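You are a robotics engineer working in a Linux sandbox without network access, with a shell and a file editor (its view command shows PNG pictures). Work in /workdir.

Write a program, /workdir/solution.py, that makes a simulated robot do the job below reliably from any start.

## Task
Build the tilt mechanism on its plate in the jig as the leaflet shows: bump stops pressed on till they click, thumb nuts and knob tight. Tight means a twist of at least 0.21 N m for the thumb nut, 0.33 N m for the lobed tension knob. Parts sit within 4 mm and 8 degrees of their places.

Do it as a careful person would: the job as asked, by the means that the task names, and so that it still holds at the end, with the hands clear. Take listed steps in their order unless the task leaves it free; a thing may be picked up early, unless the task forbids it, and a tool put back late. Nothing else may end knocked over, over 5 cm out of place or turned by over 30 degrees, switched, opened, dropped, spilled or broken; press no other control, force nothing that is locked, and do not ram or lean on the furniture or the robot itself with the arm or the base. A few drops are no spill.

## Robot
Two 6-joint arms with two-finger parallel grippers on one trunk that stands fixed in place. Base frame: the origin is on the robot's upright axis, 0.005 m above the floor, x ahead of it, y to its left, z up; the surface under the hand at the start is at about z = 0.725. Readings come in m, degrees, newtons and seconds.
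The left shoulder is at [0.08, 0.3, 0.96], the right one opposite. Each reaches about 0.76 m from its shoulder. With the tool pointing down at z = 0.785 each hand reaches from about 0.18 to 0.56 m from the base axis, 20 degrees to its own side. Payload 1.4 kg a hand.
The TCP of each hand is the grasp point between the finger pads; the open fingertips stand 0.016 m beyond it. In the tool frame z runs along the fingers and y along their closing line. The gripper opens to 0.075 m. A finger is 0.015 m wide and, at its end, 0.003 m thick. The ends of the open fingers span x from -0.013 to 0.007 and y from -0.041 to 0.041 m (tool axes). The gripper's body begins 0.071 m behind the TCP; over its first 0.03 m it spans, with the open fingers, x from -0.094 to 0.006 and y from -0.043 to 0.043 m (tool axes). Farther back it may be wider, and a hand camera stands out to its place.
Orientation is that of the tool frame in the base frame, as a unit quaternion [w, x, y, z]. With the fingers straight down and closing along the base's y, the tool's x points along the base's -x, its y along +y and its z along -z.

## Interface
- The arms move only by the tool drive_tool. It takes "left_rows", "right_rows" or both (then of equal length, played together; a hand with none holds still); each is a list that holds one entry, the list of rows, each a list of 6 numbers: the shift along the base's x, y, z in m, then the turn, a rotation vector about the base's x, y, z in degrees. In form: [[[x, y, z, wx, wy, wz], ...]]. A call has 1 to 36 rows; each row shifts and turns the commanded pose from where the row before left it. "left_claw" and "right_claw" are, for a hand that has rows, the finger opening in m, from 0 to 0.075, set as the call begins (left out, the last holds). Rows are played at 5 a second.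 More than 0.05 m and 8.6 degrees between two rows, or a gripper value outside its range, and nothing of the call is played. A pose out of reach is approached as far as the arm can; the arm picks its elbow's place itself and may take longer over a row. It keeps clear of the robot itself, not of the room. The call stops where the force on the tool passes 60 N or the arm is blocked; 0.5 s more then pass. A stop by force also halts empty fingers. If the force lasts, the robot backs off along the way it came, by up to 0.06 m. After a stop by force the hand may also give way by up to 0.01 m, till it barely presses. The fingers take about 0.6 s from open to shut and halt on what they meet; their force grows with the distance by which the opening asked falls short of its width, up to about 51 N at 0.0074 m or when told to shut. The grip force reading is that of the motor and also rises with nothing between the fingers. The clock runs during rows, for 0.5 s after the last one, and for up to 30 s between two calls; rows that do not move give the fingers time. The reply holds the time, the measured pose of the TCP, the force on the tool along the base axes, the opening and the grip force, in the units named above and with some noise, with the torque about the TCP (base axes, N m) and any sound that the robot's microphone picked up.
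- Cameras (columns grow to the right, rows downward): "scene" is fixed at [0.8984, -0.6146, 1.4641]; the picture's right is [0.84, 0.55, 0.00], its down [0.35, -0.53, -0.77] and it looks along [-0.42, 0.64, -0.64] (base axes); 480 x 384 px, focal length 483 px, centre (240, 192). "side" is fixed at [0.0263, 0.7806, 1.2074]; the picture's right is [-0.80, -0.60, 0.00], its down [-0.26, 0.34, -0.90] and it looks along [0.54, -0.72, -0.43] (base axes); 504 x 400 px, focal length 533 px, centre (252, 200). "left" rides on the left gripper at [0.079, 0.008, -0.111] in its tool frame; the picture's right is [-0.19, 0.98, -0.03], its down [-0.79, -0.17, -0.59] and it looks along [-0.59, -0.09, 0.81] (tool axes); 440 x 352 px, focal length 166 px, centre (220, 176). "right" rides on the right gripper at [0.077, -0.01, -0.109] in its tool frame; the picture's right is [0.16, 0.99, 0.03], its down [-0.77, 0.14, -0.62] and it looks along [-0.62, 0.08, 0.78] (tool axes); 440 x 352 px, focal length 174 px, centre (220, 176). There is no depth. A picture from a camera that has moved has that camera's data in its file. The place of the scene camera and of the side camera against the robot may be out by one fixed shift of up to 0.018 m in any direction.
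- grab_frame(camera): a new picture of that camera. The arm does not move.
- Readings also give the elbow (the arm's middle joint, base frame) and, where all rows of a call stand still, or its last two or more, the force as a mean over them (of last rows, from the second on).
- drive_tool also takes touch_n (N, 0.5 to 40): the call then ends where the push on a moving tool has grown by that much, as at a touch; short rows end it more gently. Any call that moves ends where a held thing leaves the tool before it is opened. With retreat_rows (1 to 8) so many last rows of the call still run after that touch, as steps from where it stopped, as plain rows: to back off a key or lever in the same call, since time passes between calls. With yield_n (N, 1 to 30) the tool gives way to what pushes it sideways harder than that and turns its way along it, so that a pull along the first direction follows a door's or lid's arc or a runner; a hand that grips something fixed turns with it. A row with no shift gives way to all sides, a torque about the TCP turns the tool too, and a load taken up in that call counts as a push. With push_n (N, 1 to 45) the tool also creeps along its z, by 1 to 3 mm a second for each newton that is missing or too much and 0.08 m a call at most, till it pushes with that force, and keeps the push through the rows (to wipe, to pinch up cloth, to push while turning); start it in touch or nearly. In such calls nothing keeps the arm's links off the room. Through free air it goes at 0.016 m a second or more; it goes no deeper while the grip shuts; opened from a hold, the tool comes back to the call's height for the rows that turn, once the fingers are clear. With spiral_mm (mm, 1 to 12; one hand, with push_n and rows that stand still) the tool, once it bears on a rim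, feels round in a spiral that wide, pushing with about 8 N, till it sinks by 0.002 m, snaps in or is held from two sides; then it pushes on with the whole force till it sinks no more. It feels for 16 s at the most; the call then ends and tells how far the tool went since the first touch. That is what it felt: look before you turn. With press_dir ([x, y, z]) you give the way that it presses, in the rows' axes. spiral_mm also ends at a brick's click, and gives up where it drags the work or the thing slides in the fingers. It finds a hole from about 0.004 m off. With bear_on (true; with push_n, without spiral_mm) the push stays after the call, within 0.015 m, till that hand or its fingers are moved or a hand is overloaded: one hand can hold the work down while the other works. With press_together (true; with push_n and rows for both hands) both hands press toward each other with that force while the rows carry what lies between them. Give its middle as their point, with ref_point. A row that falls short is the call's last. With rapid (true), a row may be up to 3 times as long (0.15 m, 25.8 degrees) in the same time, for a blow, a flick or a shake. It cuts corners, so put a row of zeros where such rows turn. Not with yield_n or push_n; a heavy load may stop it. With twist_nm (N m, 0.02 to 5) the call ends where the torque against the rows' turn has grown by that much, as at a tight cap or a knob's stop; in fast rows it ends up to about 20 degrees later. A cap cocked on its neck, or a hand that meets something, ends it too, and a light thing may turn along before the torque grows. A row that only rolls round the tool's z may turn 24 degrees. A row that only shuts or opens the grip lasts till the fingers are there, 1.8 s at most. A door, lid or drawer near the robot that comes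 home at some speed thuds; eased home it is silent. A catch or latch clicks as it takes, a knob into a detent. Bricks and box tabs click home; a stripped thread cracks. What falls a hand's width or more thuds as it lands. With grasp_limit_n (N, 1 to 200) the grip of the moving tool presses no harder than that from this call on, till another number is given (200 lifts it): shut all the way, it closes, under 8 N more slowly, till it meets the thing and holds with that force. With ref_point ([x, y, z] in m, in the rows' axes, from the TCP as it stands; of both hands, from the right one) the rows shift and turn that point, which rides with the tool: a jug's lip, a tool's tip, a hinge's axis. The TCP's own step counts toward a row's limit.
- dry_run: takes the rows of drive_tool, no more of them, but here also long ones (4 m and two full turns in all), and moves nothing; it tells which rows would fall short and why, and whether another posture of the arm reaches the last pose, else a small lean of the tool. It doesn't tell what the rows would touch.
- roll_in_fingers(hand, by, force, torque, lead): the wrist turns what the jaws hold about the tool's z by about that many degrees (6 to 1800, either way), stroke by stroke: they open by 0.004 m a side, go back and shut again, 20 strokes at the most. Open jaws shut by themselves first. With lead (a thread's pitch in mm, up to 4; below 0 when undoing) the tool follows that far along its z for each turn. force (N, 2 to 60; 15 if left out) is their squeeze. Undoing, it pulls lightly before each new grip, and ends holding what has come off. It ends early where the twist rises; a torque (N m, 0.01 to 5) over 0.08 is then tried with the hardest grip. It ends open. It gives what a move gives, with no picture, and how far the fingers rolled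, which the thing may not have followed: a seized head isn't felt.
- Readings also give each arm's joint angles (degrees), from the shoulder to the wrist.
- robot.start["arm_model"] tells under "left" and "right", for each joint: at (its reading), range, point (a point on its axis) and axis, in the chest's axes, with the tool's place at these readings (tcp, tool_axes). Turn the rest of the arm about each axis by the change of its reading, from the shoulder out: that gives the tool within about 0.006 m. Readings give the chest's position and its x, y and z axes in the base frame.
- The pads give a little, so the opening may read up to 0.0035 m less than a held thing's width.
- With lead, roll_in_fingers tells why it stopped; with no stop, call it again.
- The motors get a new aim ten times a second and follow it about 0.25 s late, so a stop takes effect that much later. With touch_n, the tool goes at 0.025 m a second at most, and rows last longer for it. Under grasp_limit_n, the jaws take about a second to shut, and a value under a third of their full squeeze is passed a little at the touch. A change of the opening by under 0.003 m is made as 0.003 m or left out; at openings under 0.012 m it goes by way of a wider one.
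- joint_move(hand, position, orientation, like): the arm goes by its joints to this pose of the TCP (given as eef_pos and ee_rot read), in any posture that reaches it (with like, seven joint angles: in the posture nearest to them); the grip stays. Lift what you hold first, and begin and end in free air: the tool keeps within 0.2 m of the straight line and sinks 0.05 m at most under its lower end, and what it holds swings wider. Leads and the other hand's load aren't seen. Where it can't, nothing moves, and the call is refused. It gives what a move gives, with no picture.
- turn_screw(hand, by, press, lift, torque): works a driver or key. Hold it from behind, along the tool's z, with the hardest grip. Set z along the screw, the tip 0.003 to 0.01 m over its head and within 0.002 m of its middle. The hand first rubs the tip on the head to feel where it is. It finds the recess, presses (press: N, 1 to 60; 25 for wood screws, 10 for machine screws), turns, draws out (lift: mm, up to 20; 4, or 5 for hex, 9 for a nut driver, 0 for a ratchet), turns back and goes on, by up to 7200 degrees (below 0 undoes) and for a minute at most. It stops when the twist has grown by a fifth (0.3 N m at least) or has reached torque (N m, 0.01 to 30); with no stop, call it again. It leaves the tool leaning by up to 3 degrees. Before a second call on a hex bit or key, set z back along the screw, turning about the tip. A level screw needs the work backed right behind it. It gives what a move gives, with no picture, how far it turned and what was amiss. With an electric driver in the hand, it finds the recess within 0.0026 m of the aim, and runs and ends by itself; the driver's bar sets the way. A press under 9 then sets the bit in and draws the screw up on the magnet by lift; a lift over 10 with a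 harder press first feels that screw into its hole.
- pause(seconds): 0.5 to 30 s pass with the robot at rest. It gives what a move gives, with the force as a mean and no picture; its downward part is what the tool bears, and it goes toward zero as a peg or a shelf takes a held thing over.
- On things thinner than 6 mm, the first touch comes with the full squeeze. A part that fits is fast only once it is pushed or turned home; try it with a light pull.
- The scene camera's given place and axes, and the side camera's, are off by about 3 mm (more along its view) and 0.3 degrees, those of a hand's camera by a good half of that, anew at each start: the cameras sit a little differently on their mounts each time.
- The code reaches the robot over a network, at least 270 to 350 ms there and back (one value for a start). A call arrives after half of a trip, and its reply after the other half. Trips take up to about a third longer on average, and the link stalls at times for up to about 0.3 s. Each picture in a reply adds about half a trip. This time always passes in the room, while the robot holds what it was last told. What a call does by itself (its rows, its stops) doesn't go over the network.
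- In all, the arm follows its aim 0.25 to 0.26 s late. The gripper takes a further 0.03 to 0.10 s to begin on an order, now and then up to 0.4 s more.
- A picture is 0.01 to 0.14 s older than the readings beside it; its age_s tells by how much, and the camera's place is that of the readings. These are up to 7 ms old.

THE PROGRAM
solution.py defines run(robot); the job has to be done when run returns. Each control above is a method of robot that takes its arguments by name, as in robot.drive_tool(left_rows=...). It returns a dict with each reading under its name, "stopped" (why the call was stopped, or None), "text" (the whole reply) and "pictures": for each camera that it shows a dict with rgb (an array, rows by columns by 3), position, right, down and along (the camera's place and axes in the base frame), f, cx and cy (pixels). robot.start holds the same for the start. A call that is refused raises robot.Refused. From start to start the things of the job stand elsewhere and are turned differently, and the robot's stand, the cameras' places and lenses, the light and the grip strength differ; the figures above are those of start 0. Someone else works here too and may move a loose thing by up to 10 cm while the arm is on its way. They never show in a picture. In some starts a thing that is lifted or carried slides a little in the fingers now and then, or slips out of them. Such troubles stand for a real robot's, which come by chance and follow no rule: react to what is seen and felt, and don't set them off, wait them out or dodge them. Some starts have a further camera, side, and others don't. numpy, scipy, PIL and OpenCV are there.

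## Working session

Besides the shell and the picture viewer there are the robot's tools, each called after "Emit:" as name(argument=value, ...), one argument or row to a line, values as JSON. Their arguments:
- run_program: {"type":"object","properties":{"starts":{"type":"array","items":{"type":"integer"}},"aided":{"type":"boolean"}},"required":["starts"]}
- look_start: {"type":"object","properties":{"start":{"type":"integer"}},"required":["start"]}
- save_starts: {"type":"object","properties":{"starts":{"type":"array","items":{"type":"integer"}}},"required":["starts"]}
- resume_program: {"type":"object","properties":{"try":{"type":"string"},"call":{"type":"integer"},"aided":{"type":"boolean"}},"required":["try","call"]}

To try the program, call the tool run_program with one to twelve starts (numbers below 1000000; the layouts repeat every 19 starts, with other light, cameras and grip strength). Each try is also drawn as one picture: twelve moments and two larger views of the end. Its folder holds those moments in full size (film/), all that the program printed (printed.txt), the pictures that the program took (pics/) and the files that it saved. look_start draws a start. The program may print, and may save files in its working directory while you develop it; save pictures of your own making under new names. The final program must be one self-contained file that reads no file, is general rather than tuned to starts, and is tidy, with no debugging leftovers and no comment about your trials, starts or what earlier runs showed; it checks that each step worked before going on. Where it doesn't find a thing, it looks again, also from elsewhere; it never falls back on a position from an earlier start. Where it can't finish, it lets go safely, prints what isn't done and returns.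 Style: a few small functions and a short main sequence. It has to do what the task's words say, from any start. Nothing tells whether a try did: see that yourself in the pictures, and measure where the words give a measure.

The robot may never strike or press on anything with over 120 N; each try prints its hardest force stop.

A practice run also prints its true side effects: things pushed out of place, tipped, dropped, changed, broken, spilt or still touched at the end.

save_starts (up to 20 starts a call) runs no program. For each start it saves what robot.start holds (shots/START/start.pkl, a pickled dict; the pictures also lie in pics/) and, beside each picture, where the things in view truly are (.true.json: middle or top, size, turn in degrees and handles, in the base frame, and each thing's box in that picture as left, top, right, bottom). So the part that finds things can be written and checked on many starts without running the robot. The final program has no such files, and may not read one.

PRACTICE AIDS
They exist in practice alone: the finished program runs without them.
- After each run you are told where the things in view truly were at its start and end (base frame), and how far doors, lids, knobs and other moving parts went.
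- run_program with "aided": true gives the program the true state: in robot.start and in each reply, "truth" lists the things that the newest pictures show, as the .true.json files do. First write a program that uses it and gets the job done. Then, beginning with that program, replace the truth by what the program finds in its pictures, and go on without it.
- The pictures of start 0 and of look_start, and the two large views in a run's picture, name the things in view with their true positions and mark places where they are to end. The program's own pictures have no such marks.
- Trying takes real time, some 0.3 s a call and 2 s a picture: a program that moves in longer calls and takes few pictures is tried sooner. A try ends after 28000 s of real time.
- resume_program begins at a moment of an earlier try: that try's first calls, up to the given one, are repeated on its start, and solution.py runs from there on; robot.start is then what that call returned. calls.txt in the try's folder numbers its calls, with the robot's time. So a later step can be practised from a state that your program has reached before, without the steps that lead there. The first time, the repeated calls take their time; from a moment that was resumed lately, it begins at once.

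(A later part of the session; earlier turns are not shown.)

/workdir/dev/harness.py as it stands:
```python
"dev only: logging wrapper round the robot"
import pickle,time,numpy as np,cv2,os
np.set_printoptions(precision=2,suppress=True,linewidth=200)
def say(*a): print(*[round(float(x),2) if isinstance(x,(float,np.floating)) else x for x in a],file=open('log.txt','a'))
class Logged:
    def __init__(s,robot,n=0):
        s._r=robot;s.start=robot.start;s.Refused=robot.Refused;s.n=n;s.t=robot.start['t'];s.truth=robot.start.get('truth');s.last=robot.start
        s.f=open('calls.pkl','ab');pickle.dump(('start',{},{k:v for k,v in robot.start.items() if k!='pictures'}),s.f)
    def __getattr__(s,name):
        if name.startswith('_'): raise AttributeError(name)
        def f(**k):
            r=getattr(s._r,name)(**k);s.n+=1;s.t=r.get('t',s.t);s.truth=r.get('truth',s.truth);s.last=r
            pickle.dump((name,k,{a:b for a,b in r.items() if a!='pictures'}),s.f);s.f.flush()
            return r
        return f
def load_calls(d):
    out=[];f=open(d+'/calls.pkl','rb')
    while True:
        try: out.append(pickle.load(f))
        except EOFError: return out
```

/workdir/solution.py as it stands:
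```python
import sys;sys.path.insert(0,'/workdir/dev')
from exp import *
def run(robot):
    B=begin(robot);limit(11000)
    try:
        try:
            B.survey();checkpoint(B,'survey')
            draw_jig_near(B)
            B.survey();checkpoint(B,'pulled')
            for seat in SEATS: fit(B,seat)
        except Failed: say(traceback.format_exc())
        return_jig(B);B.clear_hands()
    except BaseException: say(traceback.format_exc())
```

```bash
cd /workdir && cat src/h_find.py src/i_bench.py
```

```text
from g_plan import *
# ---------------------------------------------------------------- finding parts in the pictures

CELL, TILE = 3, 24
PALE = (BUSH, SLEEVE, DISC, PIN, LEVER)
EASIEST_FIRST = [LEVER, PIN, COVER, KNOB, DISC, TENSION_SPRING, STOP, NUT, SMALL_SPRING, BUSH, SLEEVE]
# The heights of some ends, and whether they have a bore.
ENDS = {SLEEVE: {0: True, 30: True}, KNOB: {0: True}, STOP: {21: False}}
RESTING, LEANING = np.diag([3, 3, 0.7, 2, 2, 10]) ** 2, np.diag([3, 3, 3, 10, 10, 10]) ** 2


def grain(view):
    """For each pixel the direction of the edge there as a doubled angle, faint ones fading out, and whether it is free."""
    if not hasattr(view, "grain"):
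        smooth = cv2.GaussianBlur(view.rgb, (0, 0), 0.7)
        slope = (cv2.Sobel(smooth, -1, 1, 0) + 1j * cv2.Sobel(smooth, -1, 0, 1)) / 8
        energy = np.sum(np.abs(slope) ** 2, -1)
        doubled = np.sum(slope ** 2, -1) / (energy + 12 + 4 * np.median(energy)) * view.free
        view.grain = np.dstack([127 * doubled.real, 127 * doubled.imag, view.free]).astype(np.int8)
    return view.grain


def edge_scores(shape, poses, shifts, views):
    """How well a shape's edges run along the pictures' edges, from -1 to 1, for each pose with each shift.

    Edges in the shape's main direction count less, as any straight line would match those.
    """
    total, weight = np.zeros((2, len(poses), len(shifts)))
    for view in views:
        owner, points, normals, length = shape.edges(poses, view)
        local = np.float32((points - place_of(view.pose)) @ view.pose[:3, :3]).T[:, :, None] + np.float32(shifts @ view.pose[:3, :3]).T[:, None]
        pixels = np.float32(view.focal) * local[:2] / np.maximum(local[2], 1) + np.float32(view.centre + 0.5)[:, None, None]
        image = grain(view)
        found = image[pixels[1].clip(0, len(image) - 1).astype(int), pixels[0].clip(0, image.shape[1] - 1).astype(int)]
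        shares = np.float32((owner == np.arange(len(poses))[:, None]) * np.minimum(length, 8))
        doubled = (normals @ [1, 1j]) ** 2
        bias = (shares @ doubled / (shares.sum(1) + 1))[owner]
        bias /= np.maximum(np.abs(bias) / 0.3, 1)
        doubled = np.complex64((doubled - bias) / (1 - np.abs(bias) ** 2) / 127)[:, None]
        total += shares @ (found[..., 0] * doubled.real + found[..., 1] * doubled.imag)
        weight += shares @ found[..., 2]
    return total / (weight + 25)


def bore_scores(kind, poses, shifts, views):
    """For each pose with each shift: up to 1 for dark spots at its bores, down to -1 for one on a closed end that faces up."""
    total, weight = np.zeros((2, len(poses), len(shifts)))
    for view, (height, bored) in product(views, ENDS.get(kind, {}).items()):
        rings = carry(poses, loft(circle(6), (3.5, height), (13.5, height)).reshape(-1, 3))[:, None] + shifts[:, None]
        facing = np.sum(unit(place_of(view.pose) - rings[:, :, 0]) * poses[:, None, :3, 2], -1) * np.sign(height - 1)
        pixels = view.project(rings)
        light = np.log(sample(view.rgb, pixels).max(-1) + 4)
        share = np.maximum(facing - 0.2, 0) * view.shows(pixels).all(-1)
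        spot = np.clip((np.median(light[..., 6:], -1) - light[..., :6].min(-1) - 0.25) / 0.5, 0, 1)
        total += share * spot * (1 if bored else -poses[:, None, 2, 2].clip(0))
        weight += share
    return total / (weight + 0.05)


def match(kind, poses, shifts, views):
    return edge_scores(kind.shape, poses, shifts, views) + 0.3 * bore_scores(kind, poses, shifts, views)


def best_matches(kind, poses, shifts, views):
    """The best few of these poses and the best that points the other way, each with its best shift and its score."""
    scores = match(kind, poses, shifts, views)
    order = np.argsort(-scores.max(1))
    reverse = order[poses[order, :3, 2] @ poses[order[0], :3, 2] < -0.5]
    return [(scores[i].max(), shift(shifts[scores[i].argmax()]) @ poses[i]) for i in dict.fromkeys([*order[:3], *reverse[:1]])]


def colours_at(view, pixels):
    red, green, blue = np.log(sample(cv2.blur(view.rgb, (3, 3)), pixels).clip(3) / view.hand.white).T
    return np.float32(np.c_[red - green, green - blue, np.log(np.exp([red, green, blue]).mean(0))])


def score_of(kind, pose, views):
    """How well the views show a part at this pose; the wrong colour halves the score."""
    inside = carry(pose, 0.25 * kind.middle + 0.75 * kind.shape.points)
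    share = sum(kind.coloured(colours_at(view, view.project(inside))).mean() / len(views) for view in views)
    return match(kind, pose[None], np.zeros((1, 3)), views)[0, 0] * min(0.5 + 1.7 * share, 1)


def settle(kind, pose, views, doubt=RESTING):
    """A guess of a part's pose fitted to the views, with its score."""
    pose = fit_shape(kind.shape, pose, views, doubt, (4, 3, 2, 1.5))[0]
    return score_of(kind, pose, views), pose


def locate(part, view, reach=9):
    """A part's score and pose in a new view, near where it was thought to be; farther if the view shows little of the jig."""
    kind, poses, views, reach = part.kind, part.pose[None], [view], reach + 8 * (view.agree < 80)
    if kind not in (COVER, *HOMES):
        poses = np.r_[poses, part.rests]
    steps = np.linspace(-reach, reach, reach + 1)
    guesses = best_matches(kind, poses, plan_points(steps, steps, 0).reshape(-1, 3), views)
    found = [settle(kind, pose, views) for _, pose in [(part.score, part.pose)] + guesses]
    found = [(score, kind.nearest_twin(pose, part.pose)) for score, pose in found]
    return max(found, key=lambda guess: guess[0] + bonus(guess[1], part.pose))


def bonus(pose, before=None):
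    """Parts mostly stand upright, and mostly stay on the face that they lay on."""
    tilt = tilt_of(pose)
    return 0.06 * (tilt < 10) + 0.12 * (before is not None and abs(tilt - tilt_of(before)) < 15 and not 25 < tilt < 65)


def best_views(views, point, ground, count=4):
    """The nearest views in which nothing that is known stands before this point."""
    good = []
    for view in views:
        sight = place_of(view.pose) - point
        ray = point + unit(sight) * np.arange(24, 140, 2.)[:, None]
        if view.depth(point) > 60 and view.shows(view.project(point)) and np.all(ray[:, 2] > ground.height(ray)):
            good.append((norm(sight), view))
    return [view for _, view in sorted(good, key=lambda pair: pair[0])[:count]]


class Search:
    """A search for parts among those cells of a grid on the floor that are marked as open."""

    def __init__(self, views, cells, open_cells):
        self.views, self.cells, self.open, self.seen = views, cells, open_cells, []
        self.found, self.untried = defaultdict(list), defaultdict(open_cells.copy)
        points = self.cells + 6 * Z
        for view in views:
            shown = np.nonzero(open_cells & view.shows(view.project(points)) & (view.depth(points) > 40))
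            pixels = view.project(points[shown])
            edges = grain(view)[..., :2] / np.float32(127)
            cornered = cv2.blur(norm(edges, axis=-1), (15, 15)) - norm(cv2.blur(edges, (15, 15)), axis=-1)
            weights = (200 / norm(points[shown] - place_of(view.pose), axis=-1)) ** 4
            self.seen.append((shown, colours_at(view, pixels), sample(cornered, pixels) > 0.12, np.float32(weights)))

    def likely(self, kind):
        """How much of what the pictures show round each cell looks like this kind, or at least like some small thing."""
        votes, total = np.zeros((2,) + self.cells.shape[:2])
        for shown, colours, cornered, weights in self.seen:
            votes[shown] += weights * np.maximum(kind.coloured(colours) * (cornered if kind in PALE else 1), 0.22 * cornered)
            total[shown] += weights
        window = (int(kind.size.min() / CELL / 2) | 1,) * 2
        likely = cv2.blur(votes / (total + 0.1) * self.open, (31, 31) if kind is COVER else window) * self.open
        return likely * np.where(self.cells[..., 2] < 0, 0.5, 1) if kind is COVER else likely

    def guesses(self, kind, ground, least):
        """For each patch of likely cells that has not been tried yet the best few ways to lie there, each with its score."""
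        likely = self.likely(kind) * (ground.height(self.cells, 2) < self.cells[..., 2] + (16 if kind is COVER else 2))
        least *= {COVER: 1.6 * likely.max(), SMALL_SPRING: 0.5}.get(kind, 1)
        for _ in range(200):
            index = np.unravel_index((likely * self.untried[kind]).argmax(), likely.shape)
            if likely[index] < max(least, 0.15):
                break
            peak = self.cells[index]
            patch = (norm((self.cells - peak)[..., :2], axis=-1) < TILE / 2 + 1) & self.untried[kind]
            shifts, self.untried[kind][patch] = self.cells[patch & (likely > 0.3 * likely[index])] - peak, False
            yield best_matches(kind, shift(peak) @ kind.rests, shifts, best_views(self.views, peak + 10 * Z, ground))

    def find(self, kind, count, parts, least):
        """Guesses at the so many parts of a kind that are missing, where they are at least this likely; the best first."""
        ground, found = Ground(solids_of(parts)), self.found[kind]
        if kind in HOMES:
            score, pose = settle(kind, HOMES[kind], best_views(self.views, carry(HOMES[kind], kind.middle), ground))
            found.append((2 * score, pose))
        if not any(kind in HOMES and part.sure for part in apart(kind, found, parts)):
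            for patch in sorted(self.guesses(kind, ground, least), key=lambda patch: -patch[0][0])[:2 * count + 4]:
                views = best_views(self.views, carry(patch[0][1], kind.middle), ground)
                found += [settle(kind, pose, views) for _, pose in patch]
        return apart(kind, found, parts)


def apart(kind, found, parts):
    """The fair ones of these scored poses as parts, the best first, without those that overlap the jig or another part."""
    kept = []
    for score, pose in sorted(found, key=lambda guess: -guess[0] - bonus(guess[1])):
        part = Part(kind, pose, score)
        sunk = kind not in HOMES and part.middle[2] < BARE.height(part.middle, -1) + 2
        if score > kind.sure_score / 2 and not sunk and not any(part.overlaps(other) for other in parts + kept):
            kept.append(part)
    return kept
from h_find import *
# ---------------------------------------------------------------- moving about the bench

# Tool poses for a look round: x and y in the base frame, heading, lean and roll, for the left hand.
STATIONS = [(320, 300, 0, -15, 0), (360, 460, 30, 15, 100), (560, 420, 15, 30, 100), (640, 420, 10, 40, 100),
            (520, 420, 15, 15, 100), (520, 300, 0, 0, 100), (520, 140, -20, 15, 70), (600, 260, -5, 30, 0),
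            (600, 100, -20, 30, -100), (480, 100, -25, 0, -100), (280, 140, -35, -15, -70), (320, 180, -25, -15, -35),
            (360, 220, -15, -15, -35)]
PARKING = (270, 430, 30, 0, 0)
BEAM = block((0, 178), (-700, 700), (0, 865))
TABLE_EDGE, WIDE_OPEN, HOVER = 190, 99, 40


class Bench:
    """The hands and the parts as far as they are known; ghosts are parts that turned out not to be there."""

    def __init__(self, robot):
        self.belief, self.parts, self.ghosts, self.failures, self.surveys, self.stale = Belief(), [], [], [], 0, True
        self.hands = [Hand(robot, self.belief, side) for side in ("left", "right")]
        self.robot, self.home = robot, None
        self.find_jig(robot.start)

    def find_jig(self, reply):
        """Take the jig's rough place from the scene camera."""
        scene = reply["pictures"]["scene"]
        self.belief.move_jig(search_jig(View(scene, self.belief.to_jig(camera_pose(scene))), 200), 15)

    def ground(self, *without):
        beam = carry(self.belief.to_jig(np.eye(4)), BEAM / self.belief.size)
        return Ground([beam] + solids_of(part for part in self.parts if part not in without))

    def station(self, hand, x, y, heading, lean, roll, height=135):
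        sign = 1 if hand.side == "left" else -1
        pose = tool_pose([x, sign * y, self.belief.mean[2] + height], sign * heading, lean) @ turn(Z, sign * roll)
        return self.belief.to_jig(pose)

    def park(self, hand):
        if not hand.parked:
            self.cross(hand, self.station(hand, *PARKING, height=190))
        hand.parked = True

    def clear_hands(self):
        for hand in self.hands:
            self.park(hand)

    def travel(self, hand, goal, gap=None, exact=True):
        """Cross over to a goal, with the other hand out of the way."""
        self.park(self.hands[hand is self.hands[0]])
        hand.parked = False
        if not self.cross(hand, goal, gap, exact) and exact:
            raise Failed(f"the {hand.side} hand did not get through")

    def cross(self, hand, goal, gap=None, exact=False):
        """Go up as far as needed, across, and down to the goal; tells whether the hand got through."""
        gaps = np.unique(np.linspace(hand.gap, hand.gap if gap is None else min(gap, 80), 3).round())
        points = np.concatenate(sum(map(hand.points, gaps), []))[::2]
        if hand.part:
            points = np.r_[points, carry(hand.hold, hand.part.kind.shape.points)]
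        low = line(hand.side, hand.aim, self.belief.reading(hand.side, goal))
        lifts = 12 - self.ground(hand.part).headroom(np.array([self.belief.tool(hand.side, aim) for aim in low]), points, 14)
        steps_apart = np.abs(np.arange(len(low)) - np.arange(len(low))[:, None])
        high = raised(low, np.max(lifts - 5 * np.maximum(steps_apart - 2, 0), 1).clip(0))
        up, down = (paced(np.array(ends), 150) * int(norm(ends[0] - ends[1]) > 2) for ends in ((low[0], high[0]), (high[-1], low[-1])))
        if up and gap is not None and not hand.follow(up):
            return False
        path = up * (gap is None) + paced(high, 200) + down
        return hand.glide(path[:-1] + [low[-1]], gap) if exact else hand.follow(path, gap=gap)

    def look(self, hand):
        if hand.part:
            hand.part.pose = hand.pose @ hand.hold
        return hand.look(solids_of(part for part in self.parts if part.fitted or part is hand.part))

    def look_round(self, hand):
        """Pictures from all of a hand's stations, which lie a little differently each time."""
        views, change = [], np.array([-12, -10, 0, 0, 0, 8]) * (self.surveys % 3)
        for station in STATIONS:
            self.travel(hand, self.station(hand, *(np.r_[station, 135] + change)), WIDE_OPEN, exact=False)
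            views.append(self.look(hand))
        if hand.white is None:
            table = plan_points(np.arange(-230, -150, 10.), np.arange(-400, 400, 10.), TABLE).reshape(-1, 3)
            hand.white = np.median(np.concatenate([
                sample(view.rgb, view.project(table))[view.shows(view.project(table)) & (view.depth(table) > 30)] for view in views]), 0)
        return views

    def survey(self):
        """Look the whole bench over with both hands, and find the loose parts anew."""
        for _ in range(3):
            self.belief.doubt_jig(8)
            views = [view for hand in sorted(self.hands, key=lambda hand: hand.parked) for view in self.look_round(hand)]
            if np.mean([view.agree for view in views]) > 60:
                break
            self.clear_hands()
            self.find_jig(self.robot.grab_frame(camera="scene"))
        else:
            raise Failed("the jig is not to be found")
        if self.home is None:
            self.home = self.belief.to_base(np.eye(4))
        self.parts = [part for part in self.parts if part.fitted]
        self.search(views)
        self.ghosts, self.surveys, self.stale = [], self.surveys + 1, False

    def lose(self, part, *ghosts):
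        self.parts.remove(part)
        self.ghosts, self.stale = self.ghosts + list(ghosts), True

    def with_failures(self, part):
        """Tell a part which grasps have failed near it."""
        part.failures = [grasp for grasp in self.failures if norm(place_of(grasp) - part.middle) < 40]
        return part

    def loose(self):
        return [part for part in self.parts if not part.fitted]

    def missing(self, *kinds):
        return sum(seat.kind in kinds for seat in SEATS) - sum(part.kind in kinds for part in self.parts)

    def search(self, views):
        """Find what is missing, in front of the leaflet and on the table: first what is plain, then the rest from close by."""
        cells = plan_points(np.arange(-380, 570, CELL), np.arange(-690, 690, CELL), 0)
        cells[..., 2] = (COVERED if any(part.covers for part in self.parts) else BARE).floor(cells)
        base = carry(self.belief.to_base(np.eye(4)), cells * self.belief.size)
        x, y, _ = np.moveaxis(carry(inv(self.home), base) / self.belief.size, -1, 0)
        search = Search(views, cells, (base[..., 0] > TABLE_EDGE) & (x < np.where(np.abs(y) < 245, 220, 290)) & (np.abs(y) < 530))
        for kind in filter(self.missing, EASIEST_FIRST):
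            self.parts += [part for part in self.guesses(search, kind, 0.5) if part.sure][:self.missing(kind)]
        for kind in filter(self.missing, EASIEST_FIRST):
            for part in self.guesses(search, kind, 0.2)[:self.missing(kind) + 3]:
                if self.missing(kind) and (part.sure or self.confirms(part)):
                    self.parts.append(part)

    def guesses(self, search, kind, least):
        return search.find(kind, self.missing(kind), self.parts + [ghost for ghost in self.ghosts if ghost.kind is kind], least)

    def confirms(self, part):
        """Whether a picture from as close as a hand gets shows this part."""
        ground, ways = self.ground(), []
        backs, leans = np.reshape(np.meshgrid([20, 50, 100, 170], [-20, 0, 20, 40]), (2, -1))
        for hand in self.hands:
            tools = tool_pose(70 * Z - np.outer(backs, X), 0 * leans, leans)
            tools = shift(part.middle) @ turn(Z, heading_of(part.middle - hand.shoulder)) @ tools
            tools = raised(tools, np.maximum(15 - ground.headroom(tools, np.concatenate(hand.points(78)), 14), 0))
            costs = strain(hand, tools) + norm(place_of(tools) - part.middle, axis=1) / 20
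            ways.append(Way(costs.min(), hand, tools[costs.argmin()]))
        way = cheapest(ways)
        if way.cost == np.inf:
            return False
        self.travel(way.hand, way.grasp, WIDE_OPEN, exact=False)
        part.score, part.pose = locate(part, self.look(way.hand), 5)
        return part.score > 0.75 * part.kind.sure_score and not any(map(part.overlaps, self.parts))
```

```bash
cd /workdir && cat src/j_work.py src/k_fit.py src/l_job.py
```

```text
from i_bench import *
# ---------------------------------------------------------------- taking and putting down

PEG = Kind("peg", MIRROR, 0, Shape([drum(12, 0, 15)]), [(None, 10 * Z, 12)], SPINS, [SPINS[:1]])


def feel_hold(bench, hand, lifted=True):
    """Look how the part sits in the fingers: it can slide sideways or, once lifted, downward, and the cover can turn."""
    if hand.gap < 3:
        raise Failed(f"the {hand.part.kind.name} has slipped out")
    view, kind = bench.look(hand).without([LONG_STUD_SOLID]), hand.part.kind
    pad, start = hand.pose @ shift(PAD), hand.pose @ hand.hold

    def slipped(steps):
        return np.array([pad @ nudge(step) @ inv(pad) @ start for step in steps])
    slips = [np.r_[-pad[2, :3] if lifted else np.cross(pad[2, :3], Y) * 0.6, 0, 0, 0]]
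    slips += [np.r_[0, 0, 0, hand.hold[:3, 2]]] * (kind is COVER)
    for slip in slips[::-1]:
        starts = slipped(np.outer(np.r_[0, -12:13] if slip[3:].any() else np.r_[0, -5:9], slip))
        scores = edge_scores(kind.shape, starts, np.zeros((1, 3)), [view])[:, 0]
        start = starts[scores.argmax() * (scores.max() > max(scores[0] + 0.15, 0.3))]
    spread = step_between(start, slipped(np.r_[np.diag([0.4, 0.2, 0.3, 0.5, 1.5, 0.5]), 1.5 * np.array(slips)]))
    hand.hold = inv(hand.pose) @ fit_shape(kind.shape, start, [view], spread.T @ spread)[0]


def find_under(bench, hand, part):
    """Look for a part under the hand, where it is thought to lie; returns the view."""
    before, view = copy(part), bench.look(hand)
    part.score, part.pose = locate(part, view)
    if part.score < min(part.kind.sure_score / 2, 0.3):
        bench.lose(part, before)
        raise Failed(f"the {part.kind.name} is not where it was")
    if norm(part.middle - before.middle) > 6 or norm(turn_of(part.pose @ inv(before.pose))) > 9:
        raise Failed(f"the {part.kind.name} lies otherwise than thought")
    return view


def take(bench, way, part):
    """Find a part under the hand, take it the planned way and lift it a little."""
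    hand, kind, before = way.hand, part.kind, copy(part)
    gap = opening(hand, bench.ground(part), way.grasp, way.width)
    bench.travel(hand, raised(way.grasp, HOVER), gap)
    view = find_under(bench, hand, part)
    grasp = shift((part.middle - before.middle) * [1, 1, 0]) @ way.grasp
    hand.home_in(raised(grasp, 24), (gap - way.width) / 5)
    hand.land(raised(grasp, 6), speed=30)
    part.pose = kind.nearest_twin(settle(kind, part.pose, [view, bench.look(hand)])[1], before.pose)
    hand.home_in(shift((part.middle - before.middle) * [1, 1, 0]) @ way.grasp, 1.2)
    hand.go(rest=4, gap=0)
    if not (-9.5 if kind is STOP else -5.5) < hand.gap - way.width < 2.5:
        hand.go(rest=2, gap=gap)
        raise Failed(f"the {kind.name} is not between the fingers")
    hand.part, hand.hold = part, centred(inv(hand.pose) @ part.pose, way.hold, kind)
    feel_hold(bench, hand, lifted=False)
    hand.droop_doubt = 2
    hand.move(raised(hand.pose, 25), speed=50)


def centred(hold, planned, kind):
    """The hold once the pads have drawn the part to their middle and squared it up."""
    pad = carry(inv(planned), PAD)
    line = hold[:3, :3] @ planned[1, :3]
    if kind.round and abs(planned[1, 2]) < 0.5:
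        line = unit(Y - hold[1, 2] * hold[:3, 2])
    square = turn(np.degrees(np.cross(line * np.sign(line[1]), Y)))
    at = carry(hold, pad)
    return shift(at * [1, 0, 1]) @ square @ shift(-at) @ hold


def let_go(hand, width):
    """Ease off, open the fingers and rise from the part."""
    if hand.part:
        hand.part.pose, hand.part = hand.pose @ hand.hold, None
    tool = hand.pose
    hand.go(raised(tool, -1), speed=40)
    hand.go(rest=2, gap=width + 8)
    hand.droop_doubt = 2
    hand.land(raised(tool, 25), speed=40)
    hand.go(raised(tool, HOVER), gap=width + 24)


def set_aside(bench, way):
    """Put the held part down on its spot."""
    hand, part = way.hand, way.hand.part
    bench.travel(hand, raised(way.goal @ inv(hand.hold), 15))
    feel_hold(bench, hand)
    tool = way.goal @ inv(hand.hold)
    hand.home_in(raised(tool, 4), 2)
    hand.go(raised(tool, -2.5), speed=15)
    let_go(hand, way.width)
    rests = np.array([part.kind.nearest_twin(rest, part.pose) for rest in part.rests])
    part.pose = rests[likeness_of(rests, part.pose).argmax()]
    part.score, part.pose = locate(part, bench.look(hand))


def put_back(bench, way):
    """Free the hand of a part that could not be fitted; one that has slipped out is to be looked for."""
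    with suppress(Failed):
        if way.hand.gap > 3:
            set_aside(bench, way._replace(goal=way.grasp @ way.hold))
    if way.hand.part:
        bench.lose(way.hand.part)
        let_go(way.hand, way.width)


def rake_in(bench, way, part):
    """Lay the shut fingers on a part that is too far off to grip, and draw it nearer."""
    hand, before = way.hand, part.middle
    bench.travel(hand, raised(way.grasp, 30), gap=0)
    find_under(bench, hand, part)
    start, end = shift((part.middle - before) * [1, 1, 0]) @ np.array([way.grasp, way.goal])
    hand.home_in(raised(start, 10), 3)
    hand.land(raised(start, -5))
    path = hand.path([start, end], 25)
    hand.follow(path, hand.bearing(path, LIGHT))
    hand.move(raised(end, 60))
    bench.lose(part)


def peg_way(bench, hand, ends):
    """The best hold on a peg or stud on the hand's side of the jig, far from its middle, for moving it to these poses."""
    ground, ways = bench.ground(), []
    for x, y in THIN_PEGS + THICK_PEGS + STUDS:
        if y * hand.shoulder[1] > 0:
            peg = bench.with_failures(Part(PEG, shift([x, y, 0])))
            ways += [way._replace(cost=way.cost + (200 / y) ** 2 + strain(hand, ends @ way.grasp).clip(0, 99).max())
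                     for way in all_picks([hand], ground, peg)[:100]]
    if not ways:
        raise Failed("the jig can't be reached")
    return cheapest(ways)


def grips_peg(bench, way):
    hand, gap = way.hand, opening(way.hand, bench.ground(), way.grasp, way.width)
    hand.parked = False
    bench.cross(hand, raised(way.grasp, 25), gap, exact=True)
    bench.look(hand)
    hand.home_in(way.grasp, 2)
    hand.go(rest=3, gap=0)
    bench.failures.append(way.grasp)
    return hand.gap > 3


def drag_jig(hands, end):
    """Lead the hands that hold the jig on by turns, each pulling the harder the more it trails; returns where the jig got to."""
    starts = poses = np.array([hand.pose for hand in hands])
    pulls = 3 * unit(place_of(end @ starts - starts))
    for stage in paced(np.array([np.eye(4), end]), 70) + [end] * 12:
        for hand, goal, pull in zip(hands, stage @ starts, pulls):
            path = hand.path([goal], 30)
            hand.follow(path, hand.bearing(path, 1, pull - LIGHT * Z))
        poses = np.array([hand.pose for hand in hands])
        pulls = np.clip(pulls + np.clip(place_of(stage @ starts - poses) * [0.09, 0.09, 0], -1.5, 1.5), -13, 13)
        if np.abs(place_of(end @ starts - poses)[:, :2]).max() < 6 or min(hand.gap for hand in hands) < 3:
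            break
    before, after = place_of(np.array([starts, poses])) * [1, 1, 0]
    return shift(after.mean(0)) @ turn(Z, heading_of(after[0] - after[1]) - heading_of(before[0] - before[1])) @ shift(-before.mean(0))


def slide_jig(bench, places):
    """Slide the jig to each x, y and heading, by a peg in each hand."""
    belief, bench.stale = bench.belief, True
    targets = np.array([shift([x, y, belief.mean[2]]) @ turn(Z, heading) for x, y, heading in places])
    for legs in (targets, targets[-1:], targets[-1:]):
        ways = [peg_way(bench, hand, belief.to_jig(legs)) for hand in bench.hands]
        bench.clear_hands()
        if all([grips_peg(bench, way) for way in ways]):
            for target in legs:
                belief.move_jig(drag_jig(bench.hands, belief.to_jig(target)), 5)
        for hand in bench.hands:
            let_go(hand, 16)
            bench.look(hand)
        if norm((belief.mean[[0, 1, 3]] - places[-1]) * [1, 0.7, 4]) < 22:
            bench.failures = []
            return
    raise Failed("the jig does not slide to its place")
from j_work import *
# ---------------------------------------------------------------- fitting

PECKS = plan_points(np.arange(-4, 4.1, 0.5), np.arange(-4, 4.1, 0.5), 0).reshape(-1, 3)
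# The mean of so many readings of the twist has to pass the torque by so much, as the joints' friction shows in them.
TWIST_MARGINS = {1: 0.25, 3: 0.12, 8: 0.06}


def offset_from(hand, goal):
    return place_of(hand.pose @ hand.hold - goal)


def is_down(hand, goal, height):
    """Whether the part is still held, in line with its goal and less than this height over it."""
    offset = offset_from(hand, goal)
    return hand.gap > 3 and norm(offset[:2]) < 4.5 and offset[2] < height


def pecks(bench, hand, seat, goal):
    """Press the held part on the rim of its seat again and again, each time where the way in is most likely to be."""
    odds = 1 / (2 + np.sum(PECKS ** 2, 1)) ** 2
    bench.travel(hand, raised(goal @ inv(hand.hold), seat.rim + 12))
    for attempt in range(12):
        feel_hold(bench, hand)
        tool = shift(PECKS[odds.argmax()]) @ goal @ inv(hand.hold)
        hand.home_in(raised(tool, seat.rim + 4))
        hand.land(raised(tool, seat.rim - 1.5))
        odds *= 1 - 0.8 * np.exp(-np.sum((PECKS - offset_from(hand, goal))[:, :2] ** 2, 1) / 1.2)
        hand.press(min(seat.force, 6), radius=(0, 3, 5)[attempt % 3])
        yield tool
        hand.go(raised(tool, seat.rim + 9), speed=50)
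        bench.belief.doubt_jig(0.5)
    raise Failed(f"the {hand.part.kind.name} does not go on")


def lower(hand, goal, tool, height):
    """Bring the held part down in stages to this height over its goal, rubbing it off any shoulder that it catches on."""
    for _ in range(6):
        stage = max(offset_from(hand, goal)[2] - 20, height)
        hand.land(raised(tool, stage), speed=30)
        if offset_from(hand, goal)[2] > stage + 6.5:
            hand.go(raised(tool, offset_from(hand, goal)[2] - 1), speed=50)
            hand.press(LIGHT, radius=4)
        elif stage == height:
            return


def push_down(hand, seat, goal, tool):
    """Lower a part that is over its rim and press it home; tells whether it got there."""
    lower(hand, goal, tool, -1.5)
    hand.press(seat.force)
    return is_down(hand, goal, min(seat.rim / 2.5, 5))


def swing_cover(bench, hand, seat):
    """Swing the cover round the long stud till its other holes find their studs; returns the tool's pose for its seat."""
    lower(hand, seat.pose, seat.pose @ inv(hand.hold), 20)
    feel_hold(bench, hand)
    for angle in (0, 0.6, -0.6, 0, 1.2, -1.2, 1.8, -1.8):
        tool = shift([*LONG_STUD, 0]) @ turn(Z, angle) @ inv(shift([*LONG_STUD, 0])) @ seat.pose @ inv(hand.hold)
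        hand.land(raised(tool, 18), speed=30)
        hand.land(raised(tool, 10))
        hand.press(seat.force)
        if is_down(hand, seat.pose, 9):
            return tool
    raise Failed("the cover does not find its studs")


def slide_on(bench, hand, seat, goal):
    """Get the held part over the rim of its seat and down to its goal."""
    for tool in pecks(bench, hand, seat, goal):
        if seat.force > 6 and not is_down(hand, goal, seat.rim - 2.5):
            hand.press(seat.force)
        if not is_down(hand, goal, seat.rim - 2.5):
            continue
        if seat.kind is COVER:
            tool = swing_cover(bench, hand, seat)
        if push_down(hand, seat, goal, tool):
            return


def press_till_click(hand, forces):
    for force in forces:
        if "snap" not in hand.heard:
            hand.press(force, shake=force < 25)
    return "snap" in hand.heard


def click_home(bench, hand, part, seat):
    """Press a bump stop that stands on its peg with the shut fingertips till it clicks."""
    top = poke(hand, bench.ground(part), carry(seat.pose, seat.kind.size * Z))
    for _ in range(3):
        bench.travel(hand, raised(top, 25), gap=0)
        bench.look(hand)
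        hand.home_in(raised(top, 4))
        hand.go(raised(top, -3), speed=10)
        clicked = press_till_click(hand, (35, 45, 53))
        hand.go(raised(top, HOVER), speed=60)
        if clicked:
            return
    raise Failed("the bump stop does not click")


def arc_path(hand, tools):
    return paced(np.array([hand.aim] + [hand.belief.reading(hand.side, tool) for tool in tools]), 60)


def start_thread(bench, hand, seat, tools):
    """Set the held nut or knob on its stud and turn it till it holds against a light pull."""
    goal = seat.pose @ turn(Z, heading_of((tools[0] @ hand.hold)[:3, 0]))
    for tool in pecks(bench, hand, seat, goal):
        arc = tools @ inv(tools[0]) @ raised(tool, offset_from(hand, goal)[2] - 1)
        path = arc_path(hand, arc)
        hand.follow(path, hand.bearing(path, 3))
        hand.land(arc[-1])
        low = offset_from(hand, goal)[2]
        hand.land(raised(arc[-1], 11), speed=25)
        if offset_from(hand, goal)[2] < min(low + 4, seat.rim + 0.5):
            hand.go(raised(arc[-1], 1.5), speed=30)
            hand.part.pose, hand.part = hand.pose @ hand.hold, None
            return
        hand.follow(arc_path(hand, raised(arc[::-1], 11)))


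def feels_tight(hand, tools, torque):
    """Turn on in small steps; tells whether the twist stays clearly over this torque."""
    twists = []
    for tool in tools:
        hand.go(tool)
        twists.append(hand.read("ft_torque")[2])
        if any(sum(twists[-count:]) > count * (torque + margin) for count, margin in TWIST_MARGINS.items()):
            return True
    return False


def tighten(bench, hand, seat, tools):
    """Turn a nut or knob down its thread, stroke by stroke; once it resists, try with a new grip whether it is tight."""
    torque, resists = TORQUES[seat.kind], False
    for _ in range(1200 // len(tools)):
        way_back = tools[likeness_of(tools, hand.pose).argmax()::-1]
        hand.glide([hand.aim] * 3 + arc_path(hand, way_back), gap=seat.kind.size[0] + 11)
        bench.look(hand)
        if norm(place_of(hand.pose - tools[0])) > 2:
            hand.home_in(tools[0], 2)
        hand.go(rest=3, gap=0)
        if hand.gap < seat.kind.size[0] / 2:
            break
        if resists and feels_tight(hand, tools[1:9], torque):
            return
        through = hand.follow(arc_path(hand, tools[8 * resists:]), twist_nm=torque + 0.04)
        resists = not through or hand.read("ft_torque")[2] > torque
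    let_go(hand, seat.kind.size[0])
    raise Failed(f"the {seat.kind.name} does not get tight")


def insert(bench, way, seat):
    """Put the held part on its seat and make it fast."""
    hand, part = way.hand, way.hand.part
    hand.heard = ""
    if part.kind in TORQUES:
        tools = stroke(hand, bench.ground(part), seat)
        start_thread(bench, hand, seat, tools)
        tighten(bench, hand, seat, tools)
    else:
        slide_on(bench, hand, seat, way.goal)
    fast = part.kind is not STOP or press_till_click(hand, (15, 22))
    let_go(hand, way.width)
    if not fast:
        click_home(bench, hand, part, seat)
    part.fitted, part.pose = True, way.goal
    bench.look(hand)
from k_fit import *
# ---------------------------------------------------------------- the job

WORK_PLACE = np.array([398., 0, 0])


def move_part(bench, part, seat=None):
    """Make one move with a part, toward its seat or just to where it can stand; tells whether there was one to try."""
    rest = bench.ground(part)
    way, last = plan(bench.hands, rest, bench.with_failures(part), seat)
    rake = raking_way(bench.hands, rest, part) if seat and way.cost + 2 * len(part.failures) > 10 else Way()
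    way = cheapest([way, rake])
    if not way.hand:
        return False
    part.moves += 1
    try:
        if way is rake:
            rake_in(bench, way, part)
        elif last and seat:
            take(bench, way, part)
            insert(bench, way, seat)
        else:
            take(bench, way, part)
            set_aside(bench, way)
    except Failed:
        bench.failures.append(way.grasp)
        if way.hand.part:
            put_back(bench, way)
        elif part in bench.parts and len(part.failures) % 3 == 2:
            bench.lose(part, part)
    return True


def in_lane(part):
    """Whether a part lies on the table between the jig and the robot."""
    return part.middle[0] < -120 and abs(part.middle[1]) < 500


def clear_lane(bench):
    """Lift onto the jig what lies in its way, then stand up what would roll when it is pulled."""
    for _ in range(40):
        while bench.stale or bench.surveys < 2 and bench.missing(*EASIEST_FIRST):
            bench.survey()
        parts = [part for part in bench.loose() if part.moves < 6 and (in_lane(part) or part.kind.round and part.lying)]
        if not any(move_part(bench, part) for part in sorted(parts, key=lambda part: part.lying)):
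            return


def draw_jig_near(bench):
    """Pull the jig to where the hands can work upright on it, and ease it off what it may have pushed along."""
    clear_lane(bench)
    pushing = bench.missing(*EASIEST_FIRST) > 0 or any(map(in_lane, bench.parts))
    slide_jig(bench, [WORK_PLACE - 26 * X] * pushing + [WORK_PLACE])


def neighbours(bench, part, distance):
    """The other loose parts that come this close to a part, as seen from above, and are worth another move."""
    def outline(part):
        return carry(part.pose, part.kind.shape.points)[:, :2]
    return [other for other in bench.loose()
            if other is not part and other.moves < 6 and norm(outline(other)[:, None] - outline(part), axis=-1).min() < distance]


def make_room(bench, part):
    """Move a neighbour of a part that can't be taken; failing that, nudge the part with the jig and look anew."""
    if not any(move_part(bench, other) for other in neighbours(bench, part, 45)):
        bench.ghosts.append(part)
        slide_jig(bench, [WORK_PLACE + 28 * unit(part.middle * [3, 1, 0]), WORK_PLACE])


def fit(bench, seat):
    """Get a part onto its seat, in as many moves as it takes."""
    last_survey = bench.surveys + 5
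    for _ in range(16):
        if bench.stale and bench.surveys < last_survey:
            bench.survey()
        parts = sorted((part for part in bench.loose() if part.kind is seat.kind), key=lambda part: norm(part.middle - place_of(seat.pose)))
        in_way = [part for part in neighbours(bench, Part(seat.kind, seat.pose), 8) if part not in parts]
        if not parts:
            bench.stale = True
        elif not any(move_part(bench, part) for part in in_way) and not any(move_part(bench, part, seat) for part in parts):
            make_room(bench, parts[0])
        if any(part.fitted for part in parts):
            return
    raise Failed(f"a {seat.kind.name} could not be fitted")


def assemble(bench):
    draw_jig_near(bench)
    for seat in SEATS:
        fit(bench, seat)


def return_jig(bench):
    """Push the jig back to where it lay, stopping a little short of the leaflet."""
    if bench.home is not None:
        slide_jig(bench, [(bench.home[0, 3] - 18, bench.home[1, 3], turn_of(bench.home)[2])])


def run(robot):
    bench = Bench(robot)
    for step in (assemble, return_jig, Bench.clear_hands):
        try:
            step(bench)
        except (Failed, robot.Refused) as reason:
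            print(f"Not done: {reason}.")
    for seat in SEATS[sum(part.fitted for part in bench.parts):]:
        print(f"Not fitted: a {seat.kind.name}.")
```

```bash
cd /workdir && cat dev/cr dev/lg dev/exp.py dev/fe.py dev/build.py | head -260; dev/lg 023_start19 600 625 | cut -c1-200
```

```text
#!/usr/bin/env python3
"cr RUN x,y,z half K n1 n2 ... : crops round a jig point (or 'h' = held part / tool tip), with model marks if M=1"
import sys;sys.path.insert(0,'/workdir/dev')
from data import *
run,p,half,K=sys.argv[1:5];ns=[]
for a in sys.argv[5:]:
    ns+=list(range(int(a.split('-')[0]),int(a.split('-')[-1])+1))
V=load_views('/workdir/runs/'+run,lambda d:d['n'] in ns);ims=[]
for v in V:
    P=carry(v.tool,[0,0,14]) if p=='h' else np.array(eval(p),float)
    marks=[]
    if os.environ.get('M'):
        for n,pose,fit in v.parts: marks.append((BYNAME[n].shape.edges(pose[None],v)[1],(0,255,0) if fit else (0,255,255)))
        marks.append((JIG_OUTLINE[0],(255,0,255)))
    ims.append(label(crop(v,P,int(half),int(K),marks=marks),'%d %s'%(v.n,v.tag.split('/')[-1])))
mont(ims,'/workdir/tmp/a.png',min(len(ims),max(1,1500//(2*int(half)*int(K)))),1)
#!/bin/bash
# lg run from to : compact log
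awk -v a=$2 -v b=$3 '$1>=a && $1<=b' /workdir/runs/$1/log.txt | grep -v -E "> feel_hold|in_lane|checkp${4:+|$4}" | sed -E 's/ +/ /g; s/\[ /[/g; s/-0\. /0 /g; s/([0-9])\. /\1 /g; s/\.\]/]/g; s/ \]/]/g' | cut -c1-${W:-190}
"dev only: tracing, checkpoints"
import os;os.environ['OMP_NUM_THREADS']=os.environ['OPENBLAS_NUM_THREADS']='1'
import sys,glob,time,copyreg,functools,traceback,resource;sys.path[:0]=['/workdir/src','/workdir/dev']
import importlib
MODS=[importlib.import_module(os.path.basename(f)[:-3]) for f in sorted(glob.glob('/workdir/src/*.py'))]
globals().update({k:v for k,v in vars(MODS[-1]).items() if not k.startswith('__')})
from harness import *
cv2.setNumThreads(1)
BYNAME={k.name:k for k in vars(MODS[-1]).values() if isinstance(k,Kind)}
def kind_named(n): return BYNAME[n]
copyreg.pickle(Kind,lambda k:(kind_named,(k.name,)))
G=dict(robot=None,bench=None,depth=0,stack=[])
def short(x):
    if isinstance(x,Part): return '%s%s t%.0f h%.0f s%.2f'%(x.kind.name.split()[-1],x.middle.round(1),tilt_of(x.pose),heading_of(x.pose[:3,2 if 20<tilt_of(x.pose)<160 else 0]),x.score)
    if isinstance(x,Way): return 'Way(none)' if not x.hand else 'Way(%s c%.1f w%.0f at%s lean%.0f hd%.0f%s)'%(x.hand.side,x.cost,x.width or 0,place_of(x.grasp).round(),lean_of(x.grasp)*-np.sign(x.grasp[2,0]+1e-9),heading_of(x.grasp[:3,1])-90,'' if x.goal is None else ' ->%s t%.0f'%(place_of(x.goal).round(),tilt_of(x.goal)))
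    if isinstance(x,Seat): return 'Seat(%s %s)'%(x.kind.name,place_of(x.pose))
    if isinstance(x,Kind): return x.name
    if isinstance(x,Hand): return x.side
    if isinstance(x,np.ndarray): return '%s t%.1f'%(place_of(x).round(1),tilt_of(x)) if x.shape==(4,4) else str(x.round(2)) if x.size<8 else ''
    if isinstance(x,(float,np.floating)): return '%.2f'%x
    if isinstance(x,(tuple,list)): return '('+' '.join(map(short,x))+')' if len(x)<5 else ''
    return '' if isinstance(x,(Bench,View,Ground,Search)) else str(x)
def log(*a): say('%4d %5.0f '%(G['robot'].n,G['robot'].t)+' '*G['depth']+' '.join(map(short,a)))
def wrap(f,name,entry=True):
    @functools.wraps(f)
    def g(*a,**k):
        if entry: log('>',name,*a)
        G['depth']+=1;G['stack'].append(name)
        try: r=f(*a,**k)
        except Failed as e: log('! FAILED',name,e);raise
        finally: G['depth']-=1;G['stack'].pop()
        if r is not None and not isinstance(r,View): log('<',name,r)
        return r
    return g
def patch(name,g):
    for m in MODS:
        if name in vars(m): setattr(m,name,g)
    globals()[name]=g
for n,f in list(vars(MODS[-1]).items()):
    if callable(f) and getattr(f,'__module__','')[:2] in('j_','k_','l_') and not isinstance(f,type) and type(f).__name__=='function' and n not in('centred','in_lane','offset_from','run','pecks','is_down','arc_path','neighbours','feel_hold','find_under','press_till_click'): patch(n,wrap(f,n))
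for n in('plan','locate','feel_hold','find_under'): patch(n,wrap(globals()[n],n,False))
Bench.confirms=wrap(Bench.confirms,'confirms')
_feel=feel_hold
def feel_hold(B,h,*a,**k):
    b=h.hold;_feel(B,h,*a,**k);log('hold moved',step_between(b,h.hold).round(1))
patch('feel_hold',feel_hold)
_fit=fit
def fit(B,seat):
    _fit(B,seat);s,p=settle(seat.kind,seat.pose,[G['view']],LEANING);log('FITTED',seat,'seen',s,step_between(seat.pose,p).round(1))
    checkpoint(B,'s%d'%[x is seat for x in SEATS].index(True))
patch('fit',fit)
_look=Hand.look
def look(h,*a,**k):
    v=G['view']=_look(h,*a,**k);B=G['bench']
    pickle.dump(dict(n=h.robot.n,side=h.side,pose=v.pose,tool=h.pose,gap=h.gap,agree=v.agree,jig=h.belief.mean[:5].copy(),tag='/'.join(G['stack']),miss=v.miss,t=h.robot.t,
                     truth=h.robot.last.get('truth'),pic=dict(f=v.focal,cx=v.centre[0]+.5,cy=v.centre[1]+.5,rgb=cv2.imencode('.png',v.pixels)[1]),part=h.part and h.part.kind.name,hold=h.hold,parts=[(p.kind.name,p.pose,p.fitted) for p in B.parts] if B else []),open('views.pkl','ab'))
    if 'survey' not in G['stack']: log('look',v.agree,v.miss)
    return v
Hand.look=look
_follow=Hand.follow
def follow(h,path,lead=0,gap=None,**k):
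    goal=h.belief.tool(h.side,path[-1]);who=sys._getframe(1)
    name=who.f_code.co_name+('%g/%g'%(who.f_locals['force'],who.f_locals['radius']) if who.f_code.co_name=='press' else '')
    try: return _follow(h,path,lead,gap,**k)
    finally:
        if 'survey' not in G['stack'] or h.reply['stopped']:
            log(h.side[0],name,'%dr'%len(path),place_of(h.pose).round(1),'err',step_between(goal,h.pose).round(1),'F',h.read('force').round(),'gap %.1f'%h.gap,
                *(['Tz %.2f'%h.read('ft_torque')[2]] if {'tighten','start_thread'}&set(G['stack']) else []),
                *(['part',h.pose@h.hold] if h.part else []),k or '',(h.reply['stopped'] or '')[:150],*[l for l in h.reply['text'].split('\n') if not l.startswith(('left','right','stops so','t:','chest','truth','stopped'))])
Hand.follow=follow
_survey=wrap(Bench.survey,'survey')
def survey(B,*a):
    _survey(B,*a);log('jig',B.belief.mean[:5])
    for p in B.parts:
        if not p.fitted: log('  found',p)
Bench.survey=survey
def which(): return int(os.getcwd().split('start')[-1])
def checkpoint(B,tag,**more):
    r=G['robot']
    for h in B.hands: h.robot=B.robot=None;h.outlines={}
    pickle.dump((B,r.n,more),open('ck_%s.pkl'%tag,'wb'))
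    for h in B.hands: h.robot=B.robot=r
    log('== checkpoint',tag,'cpu %.0f rss %d'%(time.process_time(),resource.getrusage(resource.RUSAGE_SELF).ru_maxrss/1000))
def begin(robot,ck=None):
    n=0
    if ck: B,n,more=pickle.load(open('/workdir/runs/'+ck+'.pkl','rb'))
    G['robot']=r=Logged(robot,n)
    if ck:
        for h in B.hands: h.robot=B.robot=r
    else: B=Bench(r)
    G['bench']=B
    return B
class TimeUp(BaseException): pass
def limit(seconds):
    t0=os.path.getmtime('calls.pkl');f=Hand.follow
    def stop(*a,**k):
        if os.path.getmtime('calls.pkl')-t0>seconds: raise TimeUp()
        return take_(*a,**k)
    take_=Hand.take;Hand.take=stop
"finder evaluation on saved surveys: fe.py RUNGLOB"
import sys;sys.path.insert(0,'/workdir/dev')
from data import *
import h_find,i_bench,time
from multiprocessing import Pool
def surveys(run):
    V=load_views(run,lambda d:d['tag'].endswith('survey'));S=[]
    for v in V:
        if not S or v.n-S[-1][-1].n>6 or len(S[-1])>=2*len(i_bench.STATIONS): S.append([])
        S[-1].append(v)
    balance(S[0])
    for v in V: v.hand=[w for w in S[0] if w.side==v.side][0].hand
    return S
def bench_for(V,first):
    B=object.__new__(i_bench.Bench);B.belief=Belief();B.parts=[];B.ghosts=[];B.belief.mean[:5]=first[-1].jig;B.home=B.belief.to_base(np.eye(4));B.belief.mean[:5]=V[-1].jig
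    for n,p,f in getattr(V[-1],'parts',[]):
        if f: q=Part(BYNAME[n],p);q.fitted=True;B.parts.append(q)
    return B
def one(run):
    S=surveys(run);out=[]
    for V in S[:int(os.environ.get('N',2))]:
        B=bench_for(V,S[0]);T=true_parts(V) if V[0].truth else None;weak=[]
        def confirms(p): weak.append(p);return False
        B.confirms=confirms;t=time.process_time();B.search(V);o=[]
        for k in KINDS:
            got=[p for p in B.parts if p.kind is k and not p.fitted];tr=[x for x in T or [] if x['name']==k.name]
            ok=lambda p:'' if not T else '+' if any(norm(p.middle-x['mid'])<(14 if k in(LEVER,COVER) else 9) for x in tr) else '-' if len(tr)==COUNT[k] else '?'
            w=['%d%s%st%d'%(100*p.score,ok(p),str(p.middle[:2].round().astype(int).tolist()).replace(' ',''),tilt_of(p.pose)) for p in weak if p.kind is k]
            if B.missing(k) or '-' in map(ok,got) or os.environ.get('ALL'): o.append(k.name.split()[-1]+':'+','.join('%d%s'%(100*p.score,ok(p).strip('+')) for p in got)+('|%d:'%B.missing(k)+' '.join(w))*(B.missing(k)>0))
            o+=['MISS %s%s t%d'%(k.name,x['mid'].round(),x['tilt']) for x in tr if not any(norm(p.middle-x['mid'])<(14 if k in(LEVER,COVER) else 9) for p in B.parts+weak if p.kind is k)]
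        out.append('%s@%d %ds '%(run[5:],V[-1].n,time.process_time()-t)+'; '.join(o))
        pickle.dump([[(p.kind.name,p.pose,p.score) for p in L] for L in(B.parts,weak)],open(run+'/fe_%d.pkl'%V[-1].n,'wb'))
    return out
if __name__=='__main__':
    for out in Pool(2).imap(one,sorted(r for g in sys.argv[1:] for r in glob.glob('runs/'+g))): print('\n'.join(out))
"concatenate src/*.py into solution.py (or the file given)"
import glob,re,sys
text='\n\n'.join(re.sub(r'^from [a-l]_\w+ import \*\n','',open(f).read()) for f in sorted(glob.glob('/workdir/src/*.py')))
text=text.replace('miss = view.miss = ','miss = ')
open(sys.argv[1] if sys.argv[1:] else '/workdir/solution.py','w').write(text)
print(text.count('\n'),'lines')
 600 1256 l go 5r [-65.7 221.6 27.8] err [1.9 0.7 1.9 -0.1 -0.1 0.1] F [4 -2 1] gap 12.1 part [-62.9 220.7 -0.5] t0.7 
 600 1256 > let_go left 14
 601 1257 l go 1r [-65.8 221.4 27.6] err [-0.2 -0.2 0.8 0 0 0] F [-1 0 1] gap 12.1 
 602 1259 l go 3r [-65.8 221 27.5] err [-0.1 -0.6 0.7 0 0 0] F [-1 0 1] gap 22.3 
 603 1262 l land 9r [-63.9 221.6 53.5] err [1.7 0.1 0.7 -0.2 -0.3 0] F [-1 0 2] gap 22.3 
 604 1263 l go 1r [-66.3 221.8 67.6] err [-0.7 0.2 -0.3 0 0 0] F [-1 0 -1] gap 38.4 
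 605 1263 look 207 [-0.59 0.24 -0.12 0.01 0.09 0.03]
 605 1263 < locate (1.00 [-63.6 220.1 -0.2] t0.4)
 605 1263 < move_part True
 605 1263 > move_part rod[26.7 353.8 17.9] t1 h-0 s0.98 Seat(height lever rod [0 56 20.5])
 605 1263 < plan (Way(left c0.0 w8 at[15 366 27] lean-1 hd-0 ->[0 56 20] t0) True)
 605 1263 > take Way(left c0.0 w8 at[15 366 27] lean-1 hd-0 ->[0 56 20] t0) rod[26.7 353.8 17.9] t1 h-0 s0.98
 606 1267 l glide 13r [15.8 365.7 66.6] err [1.1 0 -0.2 0.1 -0.2 -0.2] F [-1 0 -0] gap 32.3 
 607 1267 look 73 [1.16 -0.64 -0.21 0 0.03 -0.03]
 607 1267 < locate (0.54 [-19.3 365.4 18.7] t0.8)
 608 1270 l glide 7r [16.5 365.7 51.6] err [0.8 0.1 0.7 -0.1 -0.3 0] F [8 1 -2] gap 32.3 
 609 1273 l land 8r [17 364.6 34.5] err [1.3 -1 1.7 -0.2 -0.2 0] F [5 1 -2] gap 32.3 
 610 1273 look 58 [0.35 0.24 -0.09 0.02 -0.04 0.08]
 611 1275 l glide 7r [15 366 26.8] err [-0.8 0.4 0 -0.1 0.2 0.1] F [1 0 -1] gap 32.3 
 612 1277 l go 5r [14.9 365.7 26.8] err [-0.8 0.1 0 0 0.2 0.1] F [0 0 1] gap 7.0 
 613 1277 look 61 [0.7 -0.11 -0.19 0.01 0.01 -0.09]
 613 1277 hold moved [0.1 0 0.1 -0.3 -0.1 -0.1]
 614 1281 l glide 11r [14.1 366.1 50.2] err [-0.9 0.7 -1.6 0 0.1 -0.1] F [1 0 -1] gap 7.0 part [-20.2 366.2 42.5] t0.6 
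 614 1281 > insert Way(left c0.0 w8 at[15 366 27] lean-1 hd-0 ->[0 56 20] t0) Seat(height lever rod [0 56 20.5])
 614 1281 > slide_on left Seat(height lever rod [0 56 20.5]) [0 56 20.5] t0.0
 615 1283 l glide 18r [56 233.9 59.6] err [21.7 177.9 8.6 -0.3 -0.9 -0.2] F [1 -1 -1] gap 0.0 part [21.9 234 51.5] t1.0 stopped in row 5 (left hand): the held thing left the tool; the comman
 615 1283 ! FAILED slide_on the left hand did not get through
 615 1283 ! FAILED insert the left hand did not get through
 615 1283 > put_back Way(left c0.0 w8 at[15 366 27] lean-1 hd-0 ->[0 56 20] t0)
 615 1283 > let_go left 8
 616 1284 l go 1r [55.9 233.9 59.5] err [-0.1 0 0.9 0 0 0] F [0 0 1] gap 0.0 
 617 1286 l go 3r [55.9 233.8 59.5] err [-0.1 -0.1 0.9 0 0 0] F [1 0 -0] gap 16.3 
 618 1288 l land 9r [55.9 234.1 84.1] err [-0.1 0.2 -0.5 0 0.1 0.3] F [4 0 -1] gap 16.3 
 619 1290 l go 1r [55.4 233.6 97.3] err [-0.6 -0.4 -2.3 0 0.7 0.2] F [0 0 -2] gap 32.3 
 619 1290 < move_part True
 619 1290 > survey 
```

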